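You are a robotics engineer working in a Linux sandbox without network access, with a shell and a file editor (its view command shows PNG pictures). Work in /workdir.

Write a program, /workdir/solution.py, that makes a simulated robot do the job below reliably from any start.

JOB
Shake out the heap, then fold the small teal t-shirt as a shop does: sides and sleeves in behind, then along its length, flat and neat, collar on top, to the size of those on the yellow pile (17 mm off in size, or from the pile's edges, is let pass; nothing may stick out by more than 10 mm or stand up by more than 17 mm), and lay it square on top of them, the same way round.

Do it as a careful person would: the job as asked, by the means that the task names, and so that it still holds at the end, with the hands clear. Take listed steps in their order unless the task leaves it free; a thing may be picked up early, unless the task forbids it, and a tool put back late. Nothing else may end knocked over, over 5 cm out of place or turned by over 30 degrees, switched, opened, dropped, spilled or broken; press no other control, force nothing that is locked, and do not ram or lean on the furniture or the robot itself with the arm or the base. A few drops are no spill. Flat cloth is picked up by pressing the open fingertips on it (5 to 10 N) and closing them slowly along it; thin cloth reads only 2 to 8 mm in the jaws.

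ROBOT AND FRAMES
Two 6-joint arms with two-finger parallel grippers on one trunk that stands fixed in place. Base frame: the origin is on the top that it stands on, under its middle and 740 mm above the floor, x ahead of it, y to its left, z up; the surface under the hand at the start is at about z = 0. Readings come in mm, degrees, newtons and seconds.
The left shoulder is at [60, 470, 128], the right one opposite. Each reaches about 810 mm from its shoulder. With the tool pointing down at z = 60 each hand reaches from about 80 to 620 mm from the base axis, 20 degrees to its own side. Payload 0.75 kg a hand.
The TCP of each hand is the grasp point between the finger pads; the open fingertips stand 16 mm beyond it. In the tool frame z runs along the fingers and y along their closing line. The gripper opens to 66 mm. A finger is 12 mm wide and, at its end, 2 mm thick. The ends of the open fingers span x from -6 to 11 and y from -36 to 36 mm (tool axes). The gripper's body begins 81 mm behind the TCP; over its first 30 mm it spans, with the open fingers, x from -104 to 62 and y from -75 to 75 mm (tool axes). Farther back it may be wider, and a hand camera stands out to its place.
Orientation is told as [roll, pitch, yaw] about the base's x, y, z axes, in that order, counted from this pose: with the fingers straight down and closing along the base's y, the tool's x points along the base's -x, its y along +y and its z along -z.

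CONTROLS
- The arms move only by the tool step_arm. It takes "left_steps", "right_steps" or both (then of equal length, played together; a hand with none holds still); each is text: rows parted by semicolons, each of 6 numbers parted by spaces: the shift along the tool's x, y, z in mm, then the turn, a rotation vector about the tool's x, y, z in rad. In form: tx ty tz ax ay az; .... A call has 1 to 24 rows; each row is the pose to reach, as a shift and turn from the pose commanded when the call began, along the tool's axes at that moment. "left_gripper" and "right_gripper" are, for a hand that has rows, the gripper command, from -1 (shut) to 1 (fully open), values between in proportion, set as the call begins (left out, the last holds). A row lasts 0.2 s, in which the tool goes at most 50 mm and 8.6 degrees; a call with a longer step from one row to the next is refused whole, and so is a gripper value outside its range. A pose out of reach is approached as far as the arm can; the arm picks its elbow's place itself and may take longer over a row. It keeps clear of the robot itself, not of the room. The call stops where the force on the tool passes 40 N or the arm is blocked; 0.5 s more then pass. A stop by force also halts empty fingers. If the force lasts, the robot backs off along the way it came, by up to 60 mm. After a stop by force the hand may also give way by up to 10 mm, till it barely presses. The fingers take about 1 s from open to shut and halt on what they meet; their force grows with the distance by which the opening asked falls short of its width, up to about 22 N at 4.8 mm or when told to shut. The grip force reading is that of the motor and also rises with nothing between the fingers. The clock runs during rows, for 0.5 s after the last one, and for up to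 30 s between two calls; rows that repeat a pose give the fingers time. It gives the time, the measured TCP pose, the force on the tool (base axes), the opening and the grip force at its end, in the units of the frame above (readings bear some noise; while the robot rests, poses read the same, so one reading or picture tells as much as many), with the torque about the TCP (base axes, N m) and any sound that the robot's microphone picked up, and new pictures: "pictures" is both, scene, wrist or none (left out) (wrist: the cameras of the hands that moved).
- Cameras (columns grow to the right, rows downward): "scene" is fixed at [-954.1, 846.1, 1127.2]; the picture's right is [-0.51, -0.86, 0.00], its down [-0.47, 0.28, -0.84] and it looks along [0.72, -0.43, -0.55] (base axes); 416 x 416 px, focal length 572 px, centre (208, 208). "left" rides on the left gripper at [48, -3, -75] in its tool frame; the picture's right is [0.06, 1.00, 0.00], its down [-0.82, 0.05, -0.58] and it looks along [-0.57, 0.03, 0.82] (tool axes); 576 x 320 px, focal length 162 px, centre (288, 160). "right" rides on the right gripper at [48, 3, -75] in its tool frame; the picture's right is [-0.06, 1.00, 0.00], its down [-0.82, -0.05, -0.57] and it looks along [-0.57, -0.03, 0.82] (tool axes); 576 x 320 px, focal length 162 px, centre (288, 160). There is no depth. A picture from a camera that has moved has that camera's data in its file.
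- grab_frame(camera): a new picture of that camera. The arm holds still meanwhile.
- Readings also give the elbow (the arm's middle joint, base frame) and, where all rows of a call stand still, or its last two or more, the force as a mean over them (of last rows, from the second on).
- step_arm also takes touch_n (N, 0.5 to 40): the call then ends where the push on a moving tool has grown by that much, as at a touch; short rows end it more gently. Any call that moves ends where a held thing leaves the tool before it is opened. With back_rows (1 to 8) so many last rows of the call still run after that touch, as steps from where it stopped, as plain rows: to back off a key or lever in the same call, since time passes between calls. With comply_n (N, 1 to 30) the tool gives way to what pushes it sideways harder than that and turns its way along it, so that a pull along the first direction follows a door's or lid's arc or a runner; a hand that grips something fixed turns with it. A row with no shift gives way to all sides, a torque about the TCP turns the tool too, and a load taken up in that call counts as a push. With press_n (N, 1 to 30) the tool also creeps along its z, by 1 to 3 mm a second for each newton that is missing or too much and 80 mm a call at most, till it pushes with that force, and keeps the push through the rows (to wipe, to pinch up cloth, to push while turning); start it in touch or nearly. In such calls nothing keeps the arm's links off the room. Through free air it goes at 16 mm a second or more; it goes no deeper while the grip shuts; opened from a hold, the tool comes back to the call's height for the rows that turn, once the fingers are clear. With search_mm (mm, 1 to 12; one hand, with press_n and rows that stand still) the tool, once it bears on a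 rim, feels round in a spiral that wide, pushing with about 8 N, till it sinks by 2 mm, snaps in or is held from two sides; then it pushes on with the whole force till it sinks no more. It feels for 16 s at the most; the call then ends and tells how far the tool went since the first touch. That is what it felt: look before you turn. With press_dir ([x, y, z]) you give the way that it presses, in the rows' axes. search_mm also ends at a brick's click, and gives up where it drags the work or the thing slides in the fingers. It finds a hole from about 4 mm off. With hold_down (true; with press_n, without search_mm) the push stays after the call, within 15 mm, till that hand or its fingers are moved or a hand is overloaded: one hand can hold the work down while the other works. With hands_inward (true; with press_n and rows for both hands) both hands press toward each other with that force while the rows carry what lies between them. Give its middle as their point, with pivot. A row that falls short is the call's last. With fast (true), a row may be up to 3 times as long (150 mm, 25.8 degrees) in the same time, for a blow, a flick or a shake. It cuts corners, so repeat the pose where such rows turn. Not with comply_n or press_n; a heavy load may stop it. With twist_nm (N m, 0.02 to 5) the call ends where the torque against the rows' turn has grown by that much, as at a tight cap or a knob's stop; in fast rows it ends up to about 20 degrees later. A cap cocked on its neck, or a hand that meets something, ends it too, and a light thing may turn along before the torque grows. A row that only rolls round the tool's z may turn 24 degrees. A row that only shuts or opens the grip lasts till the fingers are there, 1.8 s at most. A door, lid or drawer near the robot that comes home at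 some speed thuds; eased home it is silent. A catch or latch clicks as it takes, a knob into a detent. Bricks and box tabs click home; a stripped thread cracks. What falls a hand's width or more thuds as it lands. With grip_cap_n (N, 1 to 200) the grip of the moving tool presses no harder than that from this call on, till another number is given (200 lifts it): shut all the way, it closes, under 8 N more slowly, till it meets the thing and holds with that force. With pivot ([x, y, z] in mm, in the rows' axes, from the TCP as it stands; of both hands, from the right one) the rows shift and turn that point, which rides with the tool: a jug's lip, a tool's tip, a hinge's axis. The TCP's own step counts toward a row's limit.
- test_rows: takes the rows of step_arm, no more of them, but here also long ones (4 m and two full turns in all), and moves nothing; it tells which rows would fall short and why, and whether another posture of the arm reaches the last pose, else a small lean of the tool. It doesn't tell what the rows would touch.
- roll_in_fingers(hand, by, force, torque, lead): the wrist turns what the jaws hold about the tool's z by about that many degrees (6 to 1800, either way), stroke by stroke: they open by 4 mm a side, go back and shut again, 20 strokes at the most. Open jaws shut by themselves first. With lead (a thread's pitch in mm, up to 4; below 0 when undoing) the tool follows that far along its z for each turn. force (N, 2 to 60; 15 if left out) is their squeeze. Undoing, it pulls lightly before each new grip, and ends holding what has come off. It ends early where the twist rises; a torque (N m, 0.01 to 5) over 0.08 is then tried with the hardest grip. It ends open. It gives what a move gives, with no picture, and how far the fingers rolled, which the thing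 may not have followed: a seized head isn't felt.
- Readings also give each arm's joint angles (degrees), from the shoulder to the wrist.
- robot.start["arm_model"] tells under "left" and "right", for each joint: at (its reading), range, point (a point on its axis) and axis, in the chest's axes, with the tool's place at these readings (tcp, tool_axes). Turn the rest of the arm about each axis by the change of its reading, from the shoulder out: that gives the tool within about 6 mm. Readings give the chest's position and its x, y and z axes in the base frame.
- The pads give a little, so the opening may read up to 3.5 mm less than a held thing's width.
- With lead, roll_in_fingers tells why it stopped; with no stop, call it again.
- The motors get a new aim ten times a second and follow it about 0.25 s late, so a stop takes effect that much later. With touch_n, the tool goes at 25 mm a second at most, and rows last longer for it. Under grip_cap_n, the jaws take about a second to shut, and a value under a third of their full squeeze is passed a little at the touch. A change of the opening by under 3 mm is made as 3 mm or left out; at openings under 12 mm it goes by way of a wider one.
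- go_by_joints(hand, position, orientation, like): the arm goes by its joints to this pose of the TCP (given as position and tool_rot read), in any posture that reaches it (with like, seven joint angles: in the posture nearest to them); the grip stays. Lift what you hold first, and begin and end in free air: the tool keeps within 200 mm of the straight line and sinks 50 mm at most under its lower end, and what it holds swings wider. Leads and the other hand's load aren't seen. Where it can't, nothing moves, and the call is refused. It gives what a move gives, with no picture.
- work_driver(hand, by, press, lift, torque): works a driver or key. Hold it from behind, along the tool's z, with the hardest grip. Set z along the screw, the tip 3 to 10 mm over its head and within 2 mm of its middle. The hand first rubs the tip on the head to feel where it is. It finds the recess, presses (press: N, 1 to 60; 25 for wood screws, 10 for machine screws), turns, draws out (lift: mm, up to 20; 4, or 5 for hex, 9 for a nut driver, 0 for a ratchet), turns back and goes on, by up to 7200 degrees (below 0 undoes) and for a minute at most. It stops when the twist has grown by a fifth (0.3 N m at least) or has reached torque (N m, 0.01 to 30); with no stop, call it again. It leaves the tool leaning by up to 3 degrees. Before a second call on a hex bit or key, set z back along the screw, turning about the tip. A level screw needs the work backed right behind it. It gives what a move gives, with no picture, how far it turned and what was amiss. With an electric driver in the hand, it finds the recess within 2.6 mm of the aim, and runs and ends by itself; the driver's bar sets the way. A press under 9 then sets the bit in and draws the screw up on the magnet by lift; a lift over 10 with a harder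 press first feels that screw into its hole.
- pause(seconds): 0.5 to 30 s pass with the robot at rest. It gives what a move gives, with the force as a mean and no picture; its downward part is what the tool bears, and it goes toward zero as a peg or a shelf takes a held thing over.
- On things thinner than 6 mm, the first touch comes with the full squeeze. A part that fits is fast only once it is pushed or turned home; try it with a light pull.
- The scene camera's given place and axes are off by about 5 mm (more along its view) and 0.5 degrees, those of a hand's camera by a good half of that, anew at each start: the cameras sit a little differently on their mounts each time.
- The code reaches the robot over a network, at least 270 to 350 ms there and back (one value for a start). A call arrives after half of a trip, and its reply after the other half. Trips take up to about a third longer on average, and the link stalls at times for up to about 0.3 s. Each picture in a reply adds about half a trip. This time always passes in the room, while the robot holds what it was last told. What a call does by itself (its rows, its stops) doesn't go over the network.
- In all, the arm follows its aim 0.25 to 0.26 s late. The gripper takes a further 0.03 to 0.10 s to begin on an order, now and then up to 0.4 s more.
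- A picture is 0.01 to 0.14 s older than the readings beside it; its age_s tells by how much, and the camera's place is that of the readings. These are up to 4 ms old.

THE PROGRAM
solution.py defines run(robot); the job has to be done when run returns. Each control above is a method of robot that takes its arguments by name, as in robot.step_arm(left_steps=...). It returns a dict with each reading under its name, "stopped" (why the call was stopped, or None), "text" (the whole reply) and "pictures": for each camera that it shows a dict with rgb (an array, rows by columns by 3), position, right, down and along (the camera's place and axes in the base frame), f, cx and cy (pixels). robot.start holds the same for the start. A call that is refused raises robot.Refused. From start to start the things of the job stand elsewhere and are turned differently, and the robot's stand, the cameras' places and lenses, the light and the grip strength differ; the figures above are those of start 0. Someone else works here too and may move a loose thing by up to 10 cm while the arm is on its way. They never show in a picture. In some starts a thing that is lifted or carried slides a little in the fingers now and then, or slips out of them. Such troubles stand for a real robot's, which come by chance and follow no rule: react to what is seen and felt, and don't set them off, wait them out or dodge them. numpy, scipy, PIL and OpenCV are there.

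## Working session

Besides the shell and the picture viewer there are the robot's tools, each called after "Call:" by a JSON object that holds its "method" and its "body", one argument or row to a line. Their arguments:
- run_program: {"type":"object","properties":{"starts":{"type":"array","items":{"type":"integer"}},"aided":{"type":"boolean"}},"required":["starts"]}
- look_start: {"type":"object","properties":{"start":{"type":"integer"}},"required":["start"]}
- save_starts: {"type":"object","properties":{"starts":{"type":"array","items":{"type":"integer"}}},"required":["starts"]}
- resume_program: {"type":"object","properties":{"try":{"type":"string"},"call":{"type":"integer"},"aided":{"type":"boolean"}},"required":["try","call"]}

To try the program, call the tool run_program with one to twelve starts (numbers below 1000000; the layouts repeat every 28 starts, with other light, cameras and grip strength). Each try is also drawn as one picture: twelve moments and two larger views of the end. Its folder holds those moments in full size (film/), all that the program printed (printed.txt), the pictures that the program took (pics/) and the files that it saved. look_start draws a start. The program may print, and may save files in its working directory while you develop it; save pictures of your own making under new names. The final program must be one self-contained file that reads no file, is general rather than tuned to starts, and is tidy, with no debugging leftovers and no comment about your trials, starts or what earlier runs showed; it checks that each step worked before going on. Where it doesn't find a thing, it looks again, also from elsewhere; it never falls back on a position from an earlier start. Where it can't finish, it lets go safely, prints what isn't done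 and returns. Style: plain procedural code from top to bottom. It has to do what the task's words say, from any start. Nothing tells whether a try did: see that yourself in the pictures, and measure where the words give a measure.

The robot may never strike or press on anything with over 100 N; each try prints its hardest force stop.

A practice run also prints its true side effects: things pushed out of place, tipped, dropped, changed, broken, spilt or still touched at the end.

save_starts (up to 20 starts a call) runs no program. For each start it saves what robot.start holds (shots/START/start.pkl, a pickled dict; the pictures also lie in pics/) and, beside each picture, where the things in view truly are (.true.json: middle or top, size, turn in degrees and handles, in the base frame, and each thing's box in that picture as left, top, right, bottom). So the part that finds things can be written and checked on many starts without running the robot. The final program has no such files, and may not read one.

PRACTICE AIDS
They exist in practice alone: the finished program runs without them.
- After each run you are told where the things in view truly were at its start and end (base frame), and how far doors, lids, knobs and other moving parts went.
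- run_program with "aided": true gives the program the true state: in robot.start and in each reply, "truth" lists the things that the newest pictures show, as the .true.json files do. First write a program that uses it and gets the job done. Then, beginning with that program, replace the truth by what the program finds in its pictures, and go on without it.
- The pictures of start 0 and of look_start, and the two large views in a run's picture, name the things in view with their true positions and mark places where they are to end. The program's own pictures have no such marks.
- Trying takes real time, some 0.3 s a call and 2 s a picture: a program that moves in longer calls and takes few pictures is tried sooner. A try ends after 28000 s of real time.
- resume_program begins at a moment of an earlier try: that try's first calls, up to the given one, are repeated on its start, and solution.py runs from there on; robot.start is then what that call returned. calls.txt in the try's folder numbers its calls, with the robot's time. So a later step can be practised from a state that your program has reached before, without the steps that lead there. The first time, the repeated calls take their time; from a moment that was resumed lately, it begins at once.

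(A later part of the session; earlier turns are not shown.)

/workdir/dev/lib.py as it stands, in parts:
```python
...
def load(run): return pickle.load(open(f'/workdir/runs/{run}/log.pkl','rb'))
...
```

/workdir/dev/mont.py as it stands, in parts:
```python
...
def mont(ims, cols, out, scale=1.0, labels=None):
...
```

```bash
cd /workdir; cat dev/lib.py; echo ------; cat dev/xlib.py; echo ------; cat dev/x2.py; echo -----; cat dev/fake.py; echo ----; cat dev/mos.py; cat dev/cal0.py
```

```text
import sys, glob, pickle, time, numpy as np, cv2
sys.path.insert(0,'/workdir/dev')
from mont import mont
np.set_printoptions(suppress=True,linewidth=170,precision=1)
for _f in sorted(glob.glob('/workdir/src/[a-y]_*.py')): exec(compile(open(_f).read(),_f,'exec'))
def load(run): return pickle.load(open(f'/workdir/runs/{run}/log.pkl','rb'))
def blank():
    STATE.update(command={}, pose={h: np.zeros(6) for h in HANDS}, offsets={h: np.zeros(6) for h in HANDS}, mount={h: np.zeros(6) for h in HANDS})
def things(L):
    d={}
    for r in L:
        for t in r.get('truth',[]): d[t['name']+(str(int(t['centre'][2])//28) if 'yellow' in t['name'] else '')]=t
    return d
def bgr(v): return np.ascontiguousarray(v['rgb'][...,::-1])
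def views(L, idx, hands=HANDS):
    out=[]
    for i in idx:
        r=L[i]
        if 'offsets' in r: STATE['offsets']=dict(r['offsets']); STATE['mount']=dict(r['mount'])
        out+=[view_of(h,r) for h in hands if h in (r.get('pictures') or {})]
    return out
def mosaic(V, z=4, lo=(-60,-400), hi=(700,480), cell=1.5, each=False):
    P=grid(lo,hi,cell); X3=raised(P,z); acc=0; W=0; outs=[]
    for v in V:
        px=project(v,X3); im=np.stack([sample(v['rgb'][...,k],px) for k in(2,1,0)],-1)
        d=X3-v['eye']; dist=np.linalg.norm(d,axis=-1)
        w=(sample(~grown(v['dark'],9),px)>.99)*((-d[...,2]/dist)**2/dist*300)**8
        acc=acc+im*w[...,None]; W=W+w; outs.append(im)
    def fin(im):
        im=np.ascontiguousarray(np.clip(im*1.4,0,255).astype(np.uint8)[::-1,::-1])
        for gx in range(0,701,100):
            for gy in range(-400,501,100):
                cv2.circle(im,(int((P[0,-1,1]-gy)/cell),int((P[-1,0,0]-gx)/cell)),1 if gx or gy else 3,(0,0,255),-1)
        return im
    if each: return [fin(o) for o in outs]
    return fin(acc/(W[...,None]+1e-20))
------
PARK = {"left": [330, 400, 280, 0, 0, 0], "right": [330, -300, 280, 0, 0, 0]}
def look():
    move({"left": easy_pose("left", [300, 230, 335]), "right": easy_pose("right", [250, -70, 320])}, grip=1, rest=2, pictures="wrist")
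    move({"left": easy_pose("left", [230, 200, 330], X, roll_near=30), "right": easy_pose("right", [400, -110, 300], toward(100), roll_near=60)}, grip=1, rest=2, pictures="wrist")
    return teal_truth()

def up(p, z):
    return np.r_[p[:2], z, p[3:]]

def pinch(P, width=40, shift=None):
    move({h: [shifted(h, p, Z * 45)] for h, p in P.items()}, grip=jaws(width))
    move({h: [up(p, p[2] + 4)] for h, p in P.items()}, step=20, rest=1)
    stay(P, press_n=7, rest=1, pictures="wrist")
    if shift:
        move({h: STATE["pose"][h] + np.r_[shift[h], 0, 0, 0, 0] for h in P}, grip=-1, step=7, rest=2, press_n=7, pictures="wrist")
    else:
        stay(P, grip=-1, press_n=7, rest=4, pictures="wrist")

def shirt_truth():
    t = teal_truth()
    c = np.array(t["own_corners"])[:, :2]
    hem = c[:2].mean(0)
    e = unit(c[0] - c[1]); u = np.array([e[1], -e[0]]); u *= np.sign(u @ (np.array(t["neck"][:2]) - hem))
    return np.r_[hem, heading(u + unit(np.array(t["neck"][:2]) - hem))]

def flip(J, width=40, height=0.7, tilt=20, drop=14, keep=True, inset=8, step=25):
    """J: hand -> (edge point, goal of that point)."""
    P, D = {}, {}
    for h, (a, b) in J.items():
        D[h] = d = unit(np.subtract(b, a))
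        P[h] = easy_pose(h, np.r_[a + inset * d, 0], d)
    move({h: shifted(h, P[h], Z * 120) if h in P else PARK[h] for h in HANDS})
    pinch(P, width, {h: D[h] * width / 2 for h in J} if keep else None)
    routes = {}
    for h, (a, b) in J.items():
        d = D[h]; s = STATE["pose"][h][:2]; e = np.array(b) - 12 * d; r = np.linalg.norm(e - s) / 2
        routes[h] = [easy_pose(h, np.r_[s + (e - s) * (1 - np.cos(k)) / 2, drop * k / np.pi + 8 + height * r * np.sin(k)], d,
                               np.r_[-d * np.tan(np.radians(tilt)) * k / np.pi, -1], P[h][5]) for k in np.linspace(0, np.pi, 7)[1:]]
    move(routes, step=step, rest=1, pictures="wrist")
    stay(J, grip=jaws(24), rest=1)
    move({h: [STATE["pose"][h] + np.r_[15 * D[h], 15, 0, 0, 0], STATE["pose"][h] + np.r_[25 * D[h], 100, 0, 0, 0]] for h in J})

def apart(h, v, angle=20):
    return np.r_[np.tan(np.radians(angle)) * v * (-1 if h == "left" else 1), -1]
------
def run(robot):
    begin(robot)
    use_cal()
    a, b = np.array([495., 192]), np.array([463., -56])
    P = {"left": easy_pose("left", np.r_[a - 8 * toward(10), 0], toward(10), apart('left', Y[:2]), roll_near=90), "right": easy_pose("right", np.r_[b - 8 * toward(-28), 0], toward(-28), apart('right', Y[:2]), roll_near=-90)}
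    move({h: shifted(h, p, Z * 150) for h, p in P.items()})
    pinch(P)
    w = 235
    u = toward(-12); v = toward(78); c = np.array([130., 160])
    def way(*pts):
        return {h: [easy_pose(h, np.r_[c + x * u + s * w / 2 * v, z], u, apart(h, v), roll_near=P[h][5]) for x, z in pts] for h, s in (("left", 1), ("right", -1))}
    move(way((330, 200), (250, 480)), rest=2, pictures="both")
    ax = frame("right", STATE["pose"]["right"])[1]
    stay(["right"], press_n=2, press_dir=list(ax.T @ np.r_[-v, 0]), rest=8, pictures="both")
    w = np.linalg.norm(where("left")[:3] - where("right")[:3]); say("taut", w)
    w -= 8
    move(way((250, 480), (250, 520), (250, 440), (250, 440), (250, 520), (250, 520), (250, 440), (250, 440), (250, 500)), step=100, swivel=20, fast=True, rest=2, pictures="both")
    move(way((440, 460)), rest=2)
    move(way((440, 425), (300, 290), (160, 150), (50, 40), (0, 18)), step=35, pictures="both")
    stay(HANDS, grip=jaws(24))
    move({h: [STATE["pose"][h] + np.r_[-12 * u, 20, 0, 0, 0], STATE["pose"][h] + np.r_[-12 * u, 120, 0, 0, 0]] for h in HANDS})
    look()
-----
"""Kinematic stand-in to catch code errors and bad postures."""
import sys, pickle, numpy as np, os
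def capsules(G,h,q,Q):
    ch,b=G['joints'](h,q,Q); s,e,w=ch[0][0],ch[2][0],ch[3][0]
    P=[(p,35) for p in np.linspace(s,e,8)]+[(p,33) for p in np.linspace(e,w,8)]+[(p,38) for p in np.linspace(w,q-Q[:,2]*100,4)]
    P+=[(q+Q@np.array(v),r) for v,r in (((0,52,-95),25),((0,-52,-95),25),((-80,0,-105),28),((45,0,-90),22),((0,25,-45),20),((0,-25,-45),20),((0,0,0),14))]
    return np.array([p for p,_ in P]),np.array([r for _,r in P])
MAST=(np.vstack([np.linspace([0,0,100],[-160,0,570],16),[[0,0,20],[0,0,60],[-110,0,670]]]),np.r_[[18]*16,50,38,60])
def gap(a,b): return (np.linalg.norm(a[0][:,None]-b[0][None],axis=-1)-a[1][:,None]-b[1][None]).min()
def dry(path, start, verbose=True):
    G={}; exec(compile(open(path).read(),path,'exec'),G)
    from scipy.spatial.transform import Rotation as Rot
    class Refused(Exception): pass
    class Fake:
        def __init__(s): s.start=start; s.r=dict(start); s.Refused=Refused
        def step_arm(s,**kw):
            r=s.r=dict(s.r); r['stopped']=None
            for k in list(r):
                if 'out of reach' in k: del r[k]
            T={}
            for h in G['HANDS']:
                p,R=G['reading'](h,r); T[h]=[(p,R)]
                if h+'_steps' not in kw: continue
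                rows=[np.array(x.split(),float) for x in kw[h+'_steps'].split(';')]
                T[h]=[(p+R@v[:3],R@Rot.from_rotvec(v[3:]).as_matrix()) for v in rows]; q,Q=T[h][-1]
                r[h+'_position']=q.round(1).tolist(); r[h+'_tool_rot']=Rot.from_matrix(Q@G['DOWN']).as_euler('xyz',degrees=True).round(2).tolist()
                if h+'_gripper' in kw: r[h+'_opening']=max(3.0,(kw[h+'_gripper']+1)*33)
            W={}
            for i in range(len(rows)):
                C={}
                for h in G['HANDS']:
                    q,Q=T[h][min(i,len(T[h])-1)]; C[h]=c=capsules(G,h,q,Q)
                    ch,b=G['joints'](h,q,Q); d=np.linalg.norm(ch[3][0]-ch[0][0]); off=abs(ch[1][1]@Q[:,2])
                    if d>598 or d<170 or b>124 or (b<17 and off>0.03): W[h+' reach']=(q.round(),round(d),round(b),round(off,2))
                    if gap(c,MAST)<20: W[h+' mast']=(q.round(),round(gap(c,MAST)))
                    if (c[0][:,1]-c[1]).min()<-570: W[h+' wall']=(q.round(),round((c[0][:,1]-c[1]).min()))
                    if (c[0][8:-1,2]-c[1][8:-1]).min()<3: W[h+' table']=(q.round(),round((c[0][8:-1,2]-c[1][8:-1]).min()))
                if gap(*C.values())<15: W['arms']=(q.round(),round(gap(*C.values())))
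            if W: G['say']('   !!',W)
            r['t']+=0.8+0.2*len(rows)
            return r
        def grab_frame(s,**kw): return s.r
        def pause(s,**kw): return s.r
    os.makedirs('/tmp/dry',exist_ok=True); os.chdir('/tmp/dry'); open('trace.txt','w')
    G['run'](Fake())
    if verbose: print('\n'.join(l[:190] for l in open('trace.txt').read().split('\n') if not l.startswith('      T')))
if __name__=='__main__':
    L=pickle.load(open(f'/workdir/runs/{sys.argv[1]}/log.pkl','rb'))
    dry('/workdir/solution.py',L[int(sys.argv[2])],len(sys.argv)<4)
----
from lib import *
run=sys.argv[1]; L=load(run); blank()
idx=[i for i,r in enumerate(L) if r.get('tag','').endswith('look') and r.get('pictures')]
G=[]
for i in idx:
    if G and G[-1][-1]==i-1: G[-1].append(i)
    else: G.append([i])
ims=[mosaic(views(L,g),lo=(30,-170),hi=(620,400),cell=1.3) for g in G]
mont(ims,min(3,len(ims)),'/workdir/v/a.png',1.0,[str(g) for g in G])
V=[(i,v) for i,r in enumerate(L) if i not in idx and i for v in views(L,[i])]
if V: mont([cv2.convertScaleAbs(bgr(v),alpha=1.4) for _,v in V],3,'/workdir/v/b.png',0.8,[i for i,_ in V])
def use_cal():
    STATE['offsets']['left'] = np.array([0.552, -0.255, 0.459, -1.392, -0.201, -2.752])
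    STATE['offsets']['right'] = np.array([-0.765, -0.171, 0.42, 2.0, -0.756, -0.919])
    STATE['mount']['left'] = np.array([-0.05, -0.368, -0.053, 3.699, 2.622, -0.13])
    STATE['mount']['right'] = np.array([-0.106, -0.107, -0.048, 1.81, -1.574, 2.358])
    for h in HANDS: resync(h)
```

View /workdir/start0/pics/000_scene.png

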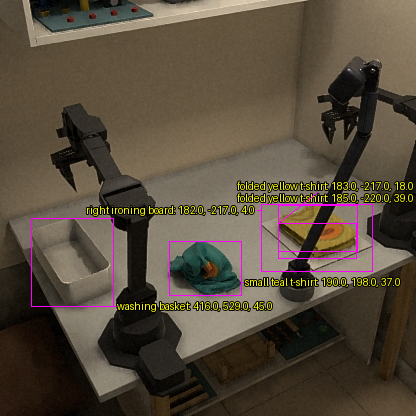

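```bash
cd /workdir; ls runs; python dev/mos.py 012_start0 2>&1 | tail -3; cat dev/x1.py; cat dev/mont.py; cat dev/e4.py
```

```text
002_start6
004_start0
005_start0
005_start13
005_start2
005_start6
006_start0
007_start0
008_start0
009_start0
009_start1
009_start11
009_start18
009_start2
009_start24
009_start3
009_start4
009_start5
009_start6
009_start7
009_start8
010_start0
011_start0
012_start0
013_start0
def run(robot):
    begin(robot)
    use_cal()
    t = teal_truth()
    a, b = np.array(t["own_corners"][:2])[:, :2]
    if a[1] < b[1]: a, b = b, a
    e = unit(a - b); n = np.array([e[1], -e[0]])
    P = {"left": easy_pose("left", np.r_[a - 18 * e + 8 * n, 0], n), "right": easy_pose("right", np.r_[b + 18 * e + 8 * n, 0], n)}
    move({h: up(p, 150) for h, p in P.items()})
    pinch(P)
    w = np.linalg.norm(a - b) - 34
    def way(*pts):
        return {h: [easy_pose(h, [x, y + s * w / 2, z], X, roll_near=P[h][5]) for x, y, z in pts] for h, s in (("left", 1), ("right", -1))}
    move(way((260, 110, 200), (380, 80, 510), (490, 70, 480)), rest=4, pictures="both")
    move(way((480, 70, 440), (370, 100, 290), (240, 115, 140), (120, 120, 25)), step=35, pictures="both")
    stay(HANDS, grip=0)
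    move({h: STATE["pose"][h] + [-10, 0, 100, 0, 0, 0] for h in HANDS})
    look()
    S = shirt_truth(); say("shirt", S)
    flip({"left": placed([[18, 152], [18, 30]], S)})
    look()
    flip({"left": placed([[310, -205], [310, 23]], S)})
    look()
import sys, cv2, numpy as np
def mont(ims, cols, out, scale=1.0, labels=None):
    ims=[cv2.imread(i) if isinstance(i,str) else i for i in ims]
    ims=[cv2.resize(i,None,fx=scale,fy=scale,interpolation=cv2.INTER_CUBIC if scale>1 else cv2.INTER_AREA) for i in ims]
    H=max(i.shape[0] for i in ims); W=max(i.shape[1] for i in ims)
    rows=(len(ims)+cols-1)//cols
    M=np.zeros((rows*H,cols*W,3),np.uint8)
    for k,i in enumerate(ims):
        if labels: 
            i=i.copy(); cv2.putText(i,str(labels[k]),(3,14),0,0.45,(255,255,255),1)
        M[k//cols*H:k//cols*H+i.shape[0],k%cols*W:k%cols*W+i.shape[1]]=i
    cv2.imwrite(out,M)
if __name__=="__main__":
    fs=sys.argv[3:]
    mont(fs,int(sys.argv[1]),'/workdir/v/a.png',float(sys.argv[2]),[f.replace('runs/','').replace('/pics','').replace('.png','') for f in fs])
PL = [([230, 280, 370], 0, 0), ([330, 180, 350], 10, 50), ([250, 80, 300], 15, 0), ([400, 80, 260], 20, 90), ([330, 150, 330], 20, 150), ([280, -60, 200], 35, 60), ([250, -80, 220], 40, -20), ([450, 250, 200], 0, -60), ([260, 250, 260], -15, -90), ([330, 200, 420], 30, -140), ([330, 200, 420], 30, -60), ([420, 200, 60], 10, 0)]
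PR = [([300, -250, 370], 0, 0), ([330, -200, 350], 10, -50), ([300, -300, 300], -10, 0), ([380, -330, 260], 0, -90), ([330, -250, 330], 20, -150), ([400, -400, 250], 0, -60), ([380, -420, 300], 0, 0), ([300, 0, 250], 25, 30), ([260, -100, 260], 5, 90), ([330, -200, 420], 30, 140), ([330, -200, 420], 30, 60), ([420, -150, 100], 10, 0)]
def run(robot):
    begin(robot)
    S["log"].append(dict(robot.start))
    for a, b in zip(PL, PR):
        go({"left": aim("left", *a), "right": aim("right", *b)}, hold=2, pictures="wrist")
    for a, b in (([420, 200], [450, -150]), ([560, 250], [560, -120]), ([380, 100], [400, -330])):
        go({"left": aim("left", a + [60], 15), "right": aim("right", b + [60], 15)})
        go({"left": aim("left", a + [30], 15), "right": aim("right", b + [30], 15)})
        for h, q in (("left", a), ("right", b)):
            go({h: aim(h, q + [0], 15)}, step=6, touch_n=5, pictures="wrist")
        go({"left": aim("left", a + [60], 15), "right": aim("right", b + [60], 15)})
    dump()
if __name__ == "__main__":
    for h, P in (("left", PL), ("right", PR)):
        for a in P:
            e, d, b = posture(h, *aim(h, *a)); print(h, a, e.round(), round(d), round(b))
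```

```bash
cd /workdir; python dev/mos.py 013_start0 2>&1 | tail -3; cp v/a.png v/a13.png;  python dev/mos.py 012_start0; python -c "
import sys; sys.path.insert(0,'dev')
from mont import mont
mont(['v/a.png','v/a13.png'],1,'v/c.png',0.9)"
```

```text
(no output)
```

View /workdir/v/c.png

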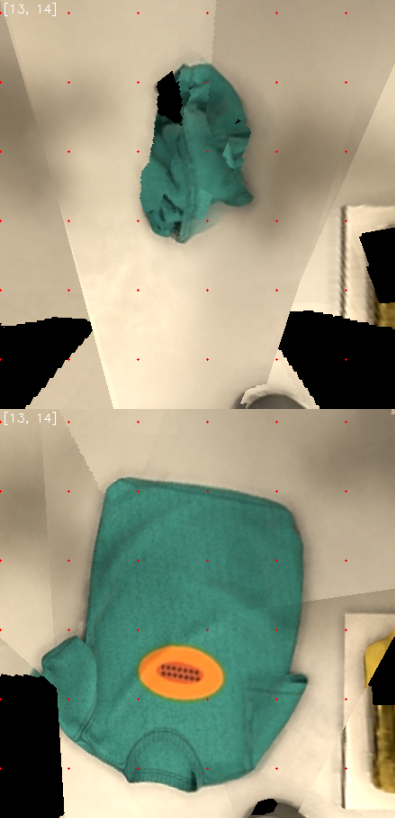

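```bash
cd /workdir; python -c "
import pickle
s=pickle.load(open('shots/0/start.pkl','rb'))
m=s['arm_model']['left']
print(m if not isinstance(m,dict) else {k:v for k,v in m.items()})
"; grep -h ' T ' runs/013_start0/trace.txt | tail -1; grep -h ' T ' runs/011_start0/trace.txt | tail -8; cat runs/013_start0/trace.txt | grep -v ' T ' | cut -c1-220; python - <<'E'
import json
for t in json.load(open('/workdir/shots/0/pics/000_scene.true.json')) if 0 else []: pass
import glob
f=glob.glob('/workdir/shots/0/**/*scene*.true.json',recursive=True)[0]
print(open(f).read()[:2500])
E
```

```text
{'at': [-0.27, -11.05, 0.0, 80.79, 0.0, 111.08, -0.61], 'range': [[-175.0, 175.0], [-104.0, 70.0], [0.0, 0.0], [2.0, 178.0], [-175.0, 175.0], [-105.0, 126.0], [-175.0, 175.0]], 'point': [[60.0, 470.0, -48.0], [60.0, 470.0, 0.0], [60.0, 470.0, 0.0], [60.9, 470.0, 305.9], [248.5, 470.9, 375.1], [342.4, 471.3, 409.8], [340.9, 471.3, 305.0]], 'axis': [[0.0, 0.0, -1.0], [-0.0046, 1.0, 0.0], [0.0, 0.0, 0.0], [-0.0046, 1.0, 0.0], [-0.9381, -0.0043, -0.3463], [-0.0046, 1.0, 0.0], [0.0144, 0.0, 0.9999]], 'slides': [False, False, False, False, False, False, False], 'tcp': [339.6, 471.3, 210.1], 'tool_axes': [[-0.9999, 0.0052, 0.0136], [0.0052, 1.0, -0.0001], [-0.0136, 0.0, -0.9999]]}
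      T [[447, 6, 4], [494, 228, 1], [225, 325, 8], [217, 36, 20]] neck [80.0, 168.0, 5.0] top 28.0 open 0.9
      T [[91, -18, 10], [111, 173, 22], [403, 252, 7], [380, -59, 1]] neck [503.0, 61.0, 2.0] top 31.0 open 0.8
      T [[91, -18, 10], [111, 168, 19], [403, 252, 7], [380, -59, 1]] neck [503.0, 60.0, 2.0] top 31.0 open 0.8
      T [[91, -18, 10], [111, 168, 19], [403, 252, 7], [380, -59, 1]] neck [503.0, 60.0, 2.0] top 31.0 open 0.8
      T [[91, -18, 10], [111, 168, 20], [403, 252, 7], [381, -60, 1]] neck [503.0, 61.0, 2.0] top 28.0 open 0.8
      T [[89, -20, 10], [113, 166, 20], [403, 252, 6], [380, -63, 1]] neck [504.0, 58.0, 2.0] top 27.0 open 0.8
      T [[118, -25, 9], [114, 164, 20], [403, 252, 6], [399, 72, 17]] neck [505.0, 61.0, 2.0] top 37.0 open 0.6
      T [[118, -25, 9], [114, 164, 20], [403, 252, 6], [401, 65, 16]] neck [506.0, 61.0, 2.0] top 36.0 open 0.6
      T [[118, -25, 9], [114, 164, 20], [403, 252, 6], [401, 65, 16]] neck [506.0, 61.0, 2.0] top 36.0 open 0.6
[1] _run_code t=87.0 real=131 l:[481, 187, 151, 11, -17, 46] F[-8, 4, -3] o65.6 g0 r:[458, -51, 151, 15, 14, -15] F[-2, -2, 0] o66.0 g0 
[2] pinch t=88.4 real=133 l:[488, 184, 53, 12, -17, 45] F[0, 0, 3] o39.8 g0 r:[461, -49, 53, 16, 14, -15] F[2, 0, 2] o40.0 g0 
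[3] pinch t=90.0 real=137 l:[487, 184, 12, 12, -17, 45] F[1, -1, 3] o39.8 g0 r:[462, -49, 10, 15, 14, -15] F[1, 1, 3] o40.0 g0 
[4] pinch t=91.2 real=143 l:[487, 184, 5, 12, -17, 45] F[1, 0, 3] o39.8 g0 r:[462, -49, 6, 15, 14, -15] F[-3, -4, 7] o39.8 g0 
[5] pinch t=94.5 real=166 l:[488, 181, 5, 13, -17, 45] F[-4, 2, 8] o2.6 g22 r:[462, -46, 5, 16, 14, -15] F[-6, -6, 10] o2.4 g23 
[6] _run_code t=98.5 real=194 l:[404, 221, 465, 43, -18, 48] F[-2, 0, -5] o2.4 g22 r:[353, 2, 452, 60, 7, -9] F[1, 1, -4] o2.2 g22 
[7]  t=101.5 real=214 r:[348, -5, 460, 61, 7, -9] F[5, 8, 9] o2.2 g22 
taut 232.9
[8] _run_code t=105.7 real=236 l:[403, 215, 489, 47, -18, 45] F[7, -3, 9] o2.4 g22 r:[353, -4, 494, 66, 6, -8] F[-1, 0, -4] o2.2 g22 
[9] _run_code t=108.3 real=255 l:[584, 176, 447, 69, -19, 30] F[-10, 3, -6] o2.6 g22 r:[533, -50, 467, 79, 12, -7] F[-8, -6, -6] o2.2 g22 
[10] _run_code t=113.8 real=294 l:[155, 272, 14, 15, -12, 36] F[4, -3, -1] o2.4 g22 r:[113, 52, 29, 21, -3, 6] F[0, -2, 2] o2.2 g22 
[11]  t=115.7 real=312 l:[154, 272, 14, 15, -12, 36] F[3, -3, -1] o24.5 g0 r:[113, 53, 29, 21, -3, 6] F[-1, 0, 2] o24.1 g0 
[12] _run_code t=117.3 real=328 l:[139, 277, 127, 15, -12, 35] F[2, 0, -5] o24.5 g0 r:[99, 51, 132, 19, -3, 6] F[1, 0, -4] o24.1 g0 
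[13] look t=120.5 real=336 l:[299, 229, 328, -1, 0, 0] F[-5, 5, -6] o66.0 g0 r:[250, -73, 327, 9, -1, 0] F[-4, -10, -9] o66.0 g0 
[14] look t=123.7 real=341 l:[232, 197, 320, -1, 0, 32] F[5, -6, 5] o66.0 g0 r:[397, -115, 308, 17, 0, 35] F[-6, -7, -6] o66.0 g0 
{"time_s": 0.0, "things": [{"name": "small teal t-shirt", "centre": [190.0, 198.0, 37.0], "corners": [[98.0, 127.0, 14.0], [295.0, 186.0, 9.0], [292.0, 262.0, 10.0], [110.0, 229.0, 9.0]], "top_z": 123.0, "own_corners": [[197.0, 131.0, 1.0], [188.0, 189.0, 2.0], [297.0, 232.0, 1.0], [116.0, 143.0, 1.0]], "lies_open": 0.18, "neck": [213.0, 241.0, 7.0], "box": [169, 241, 241, 295]}, {"name": "washing basket", "centre": [416.0, 529.0, 45.0], "size": [300.0, 146.0, 90.0], "yaw": -178.0, "tilt": 0, "foot_top_z": [0.0, 90.0], "box": [31, 218, 113, 306]}, {"name": "folded yellow t-shirt", "centre": [185.0, -220.0, 39.0], "size": [189.0, 229.0, 21.0], "yaw": -89.0, "tilt": 0, "foot_top_z": [29.0, 50.0], "box": [278, 205, 357, 251]}, {"name": "folded yellow t-shirt", "centre": [183.0, -217.0, 18.0], "size": [189.0, 229.0, 21.0], "yaw": -92.0, "tilt": 0, "foot_top_z": [6.0, 30.0], "box": [278, 223, 356, 258]}, {"name": "right ironing board", "centre": [182.0, -217.0, 4.0], "size": [240.0, 280.0, 8.0], "yaw": -91.0, "tilt": 0, "foot_top_z": [0.0, 8.0], "box": [261, 204, 372, 271]}]}
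```

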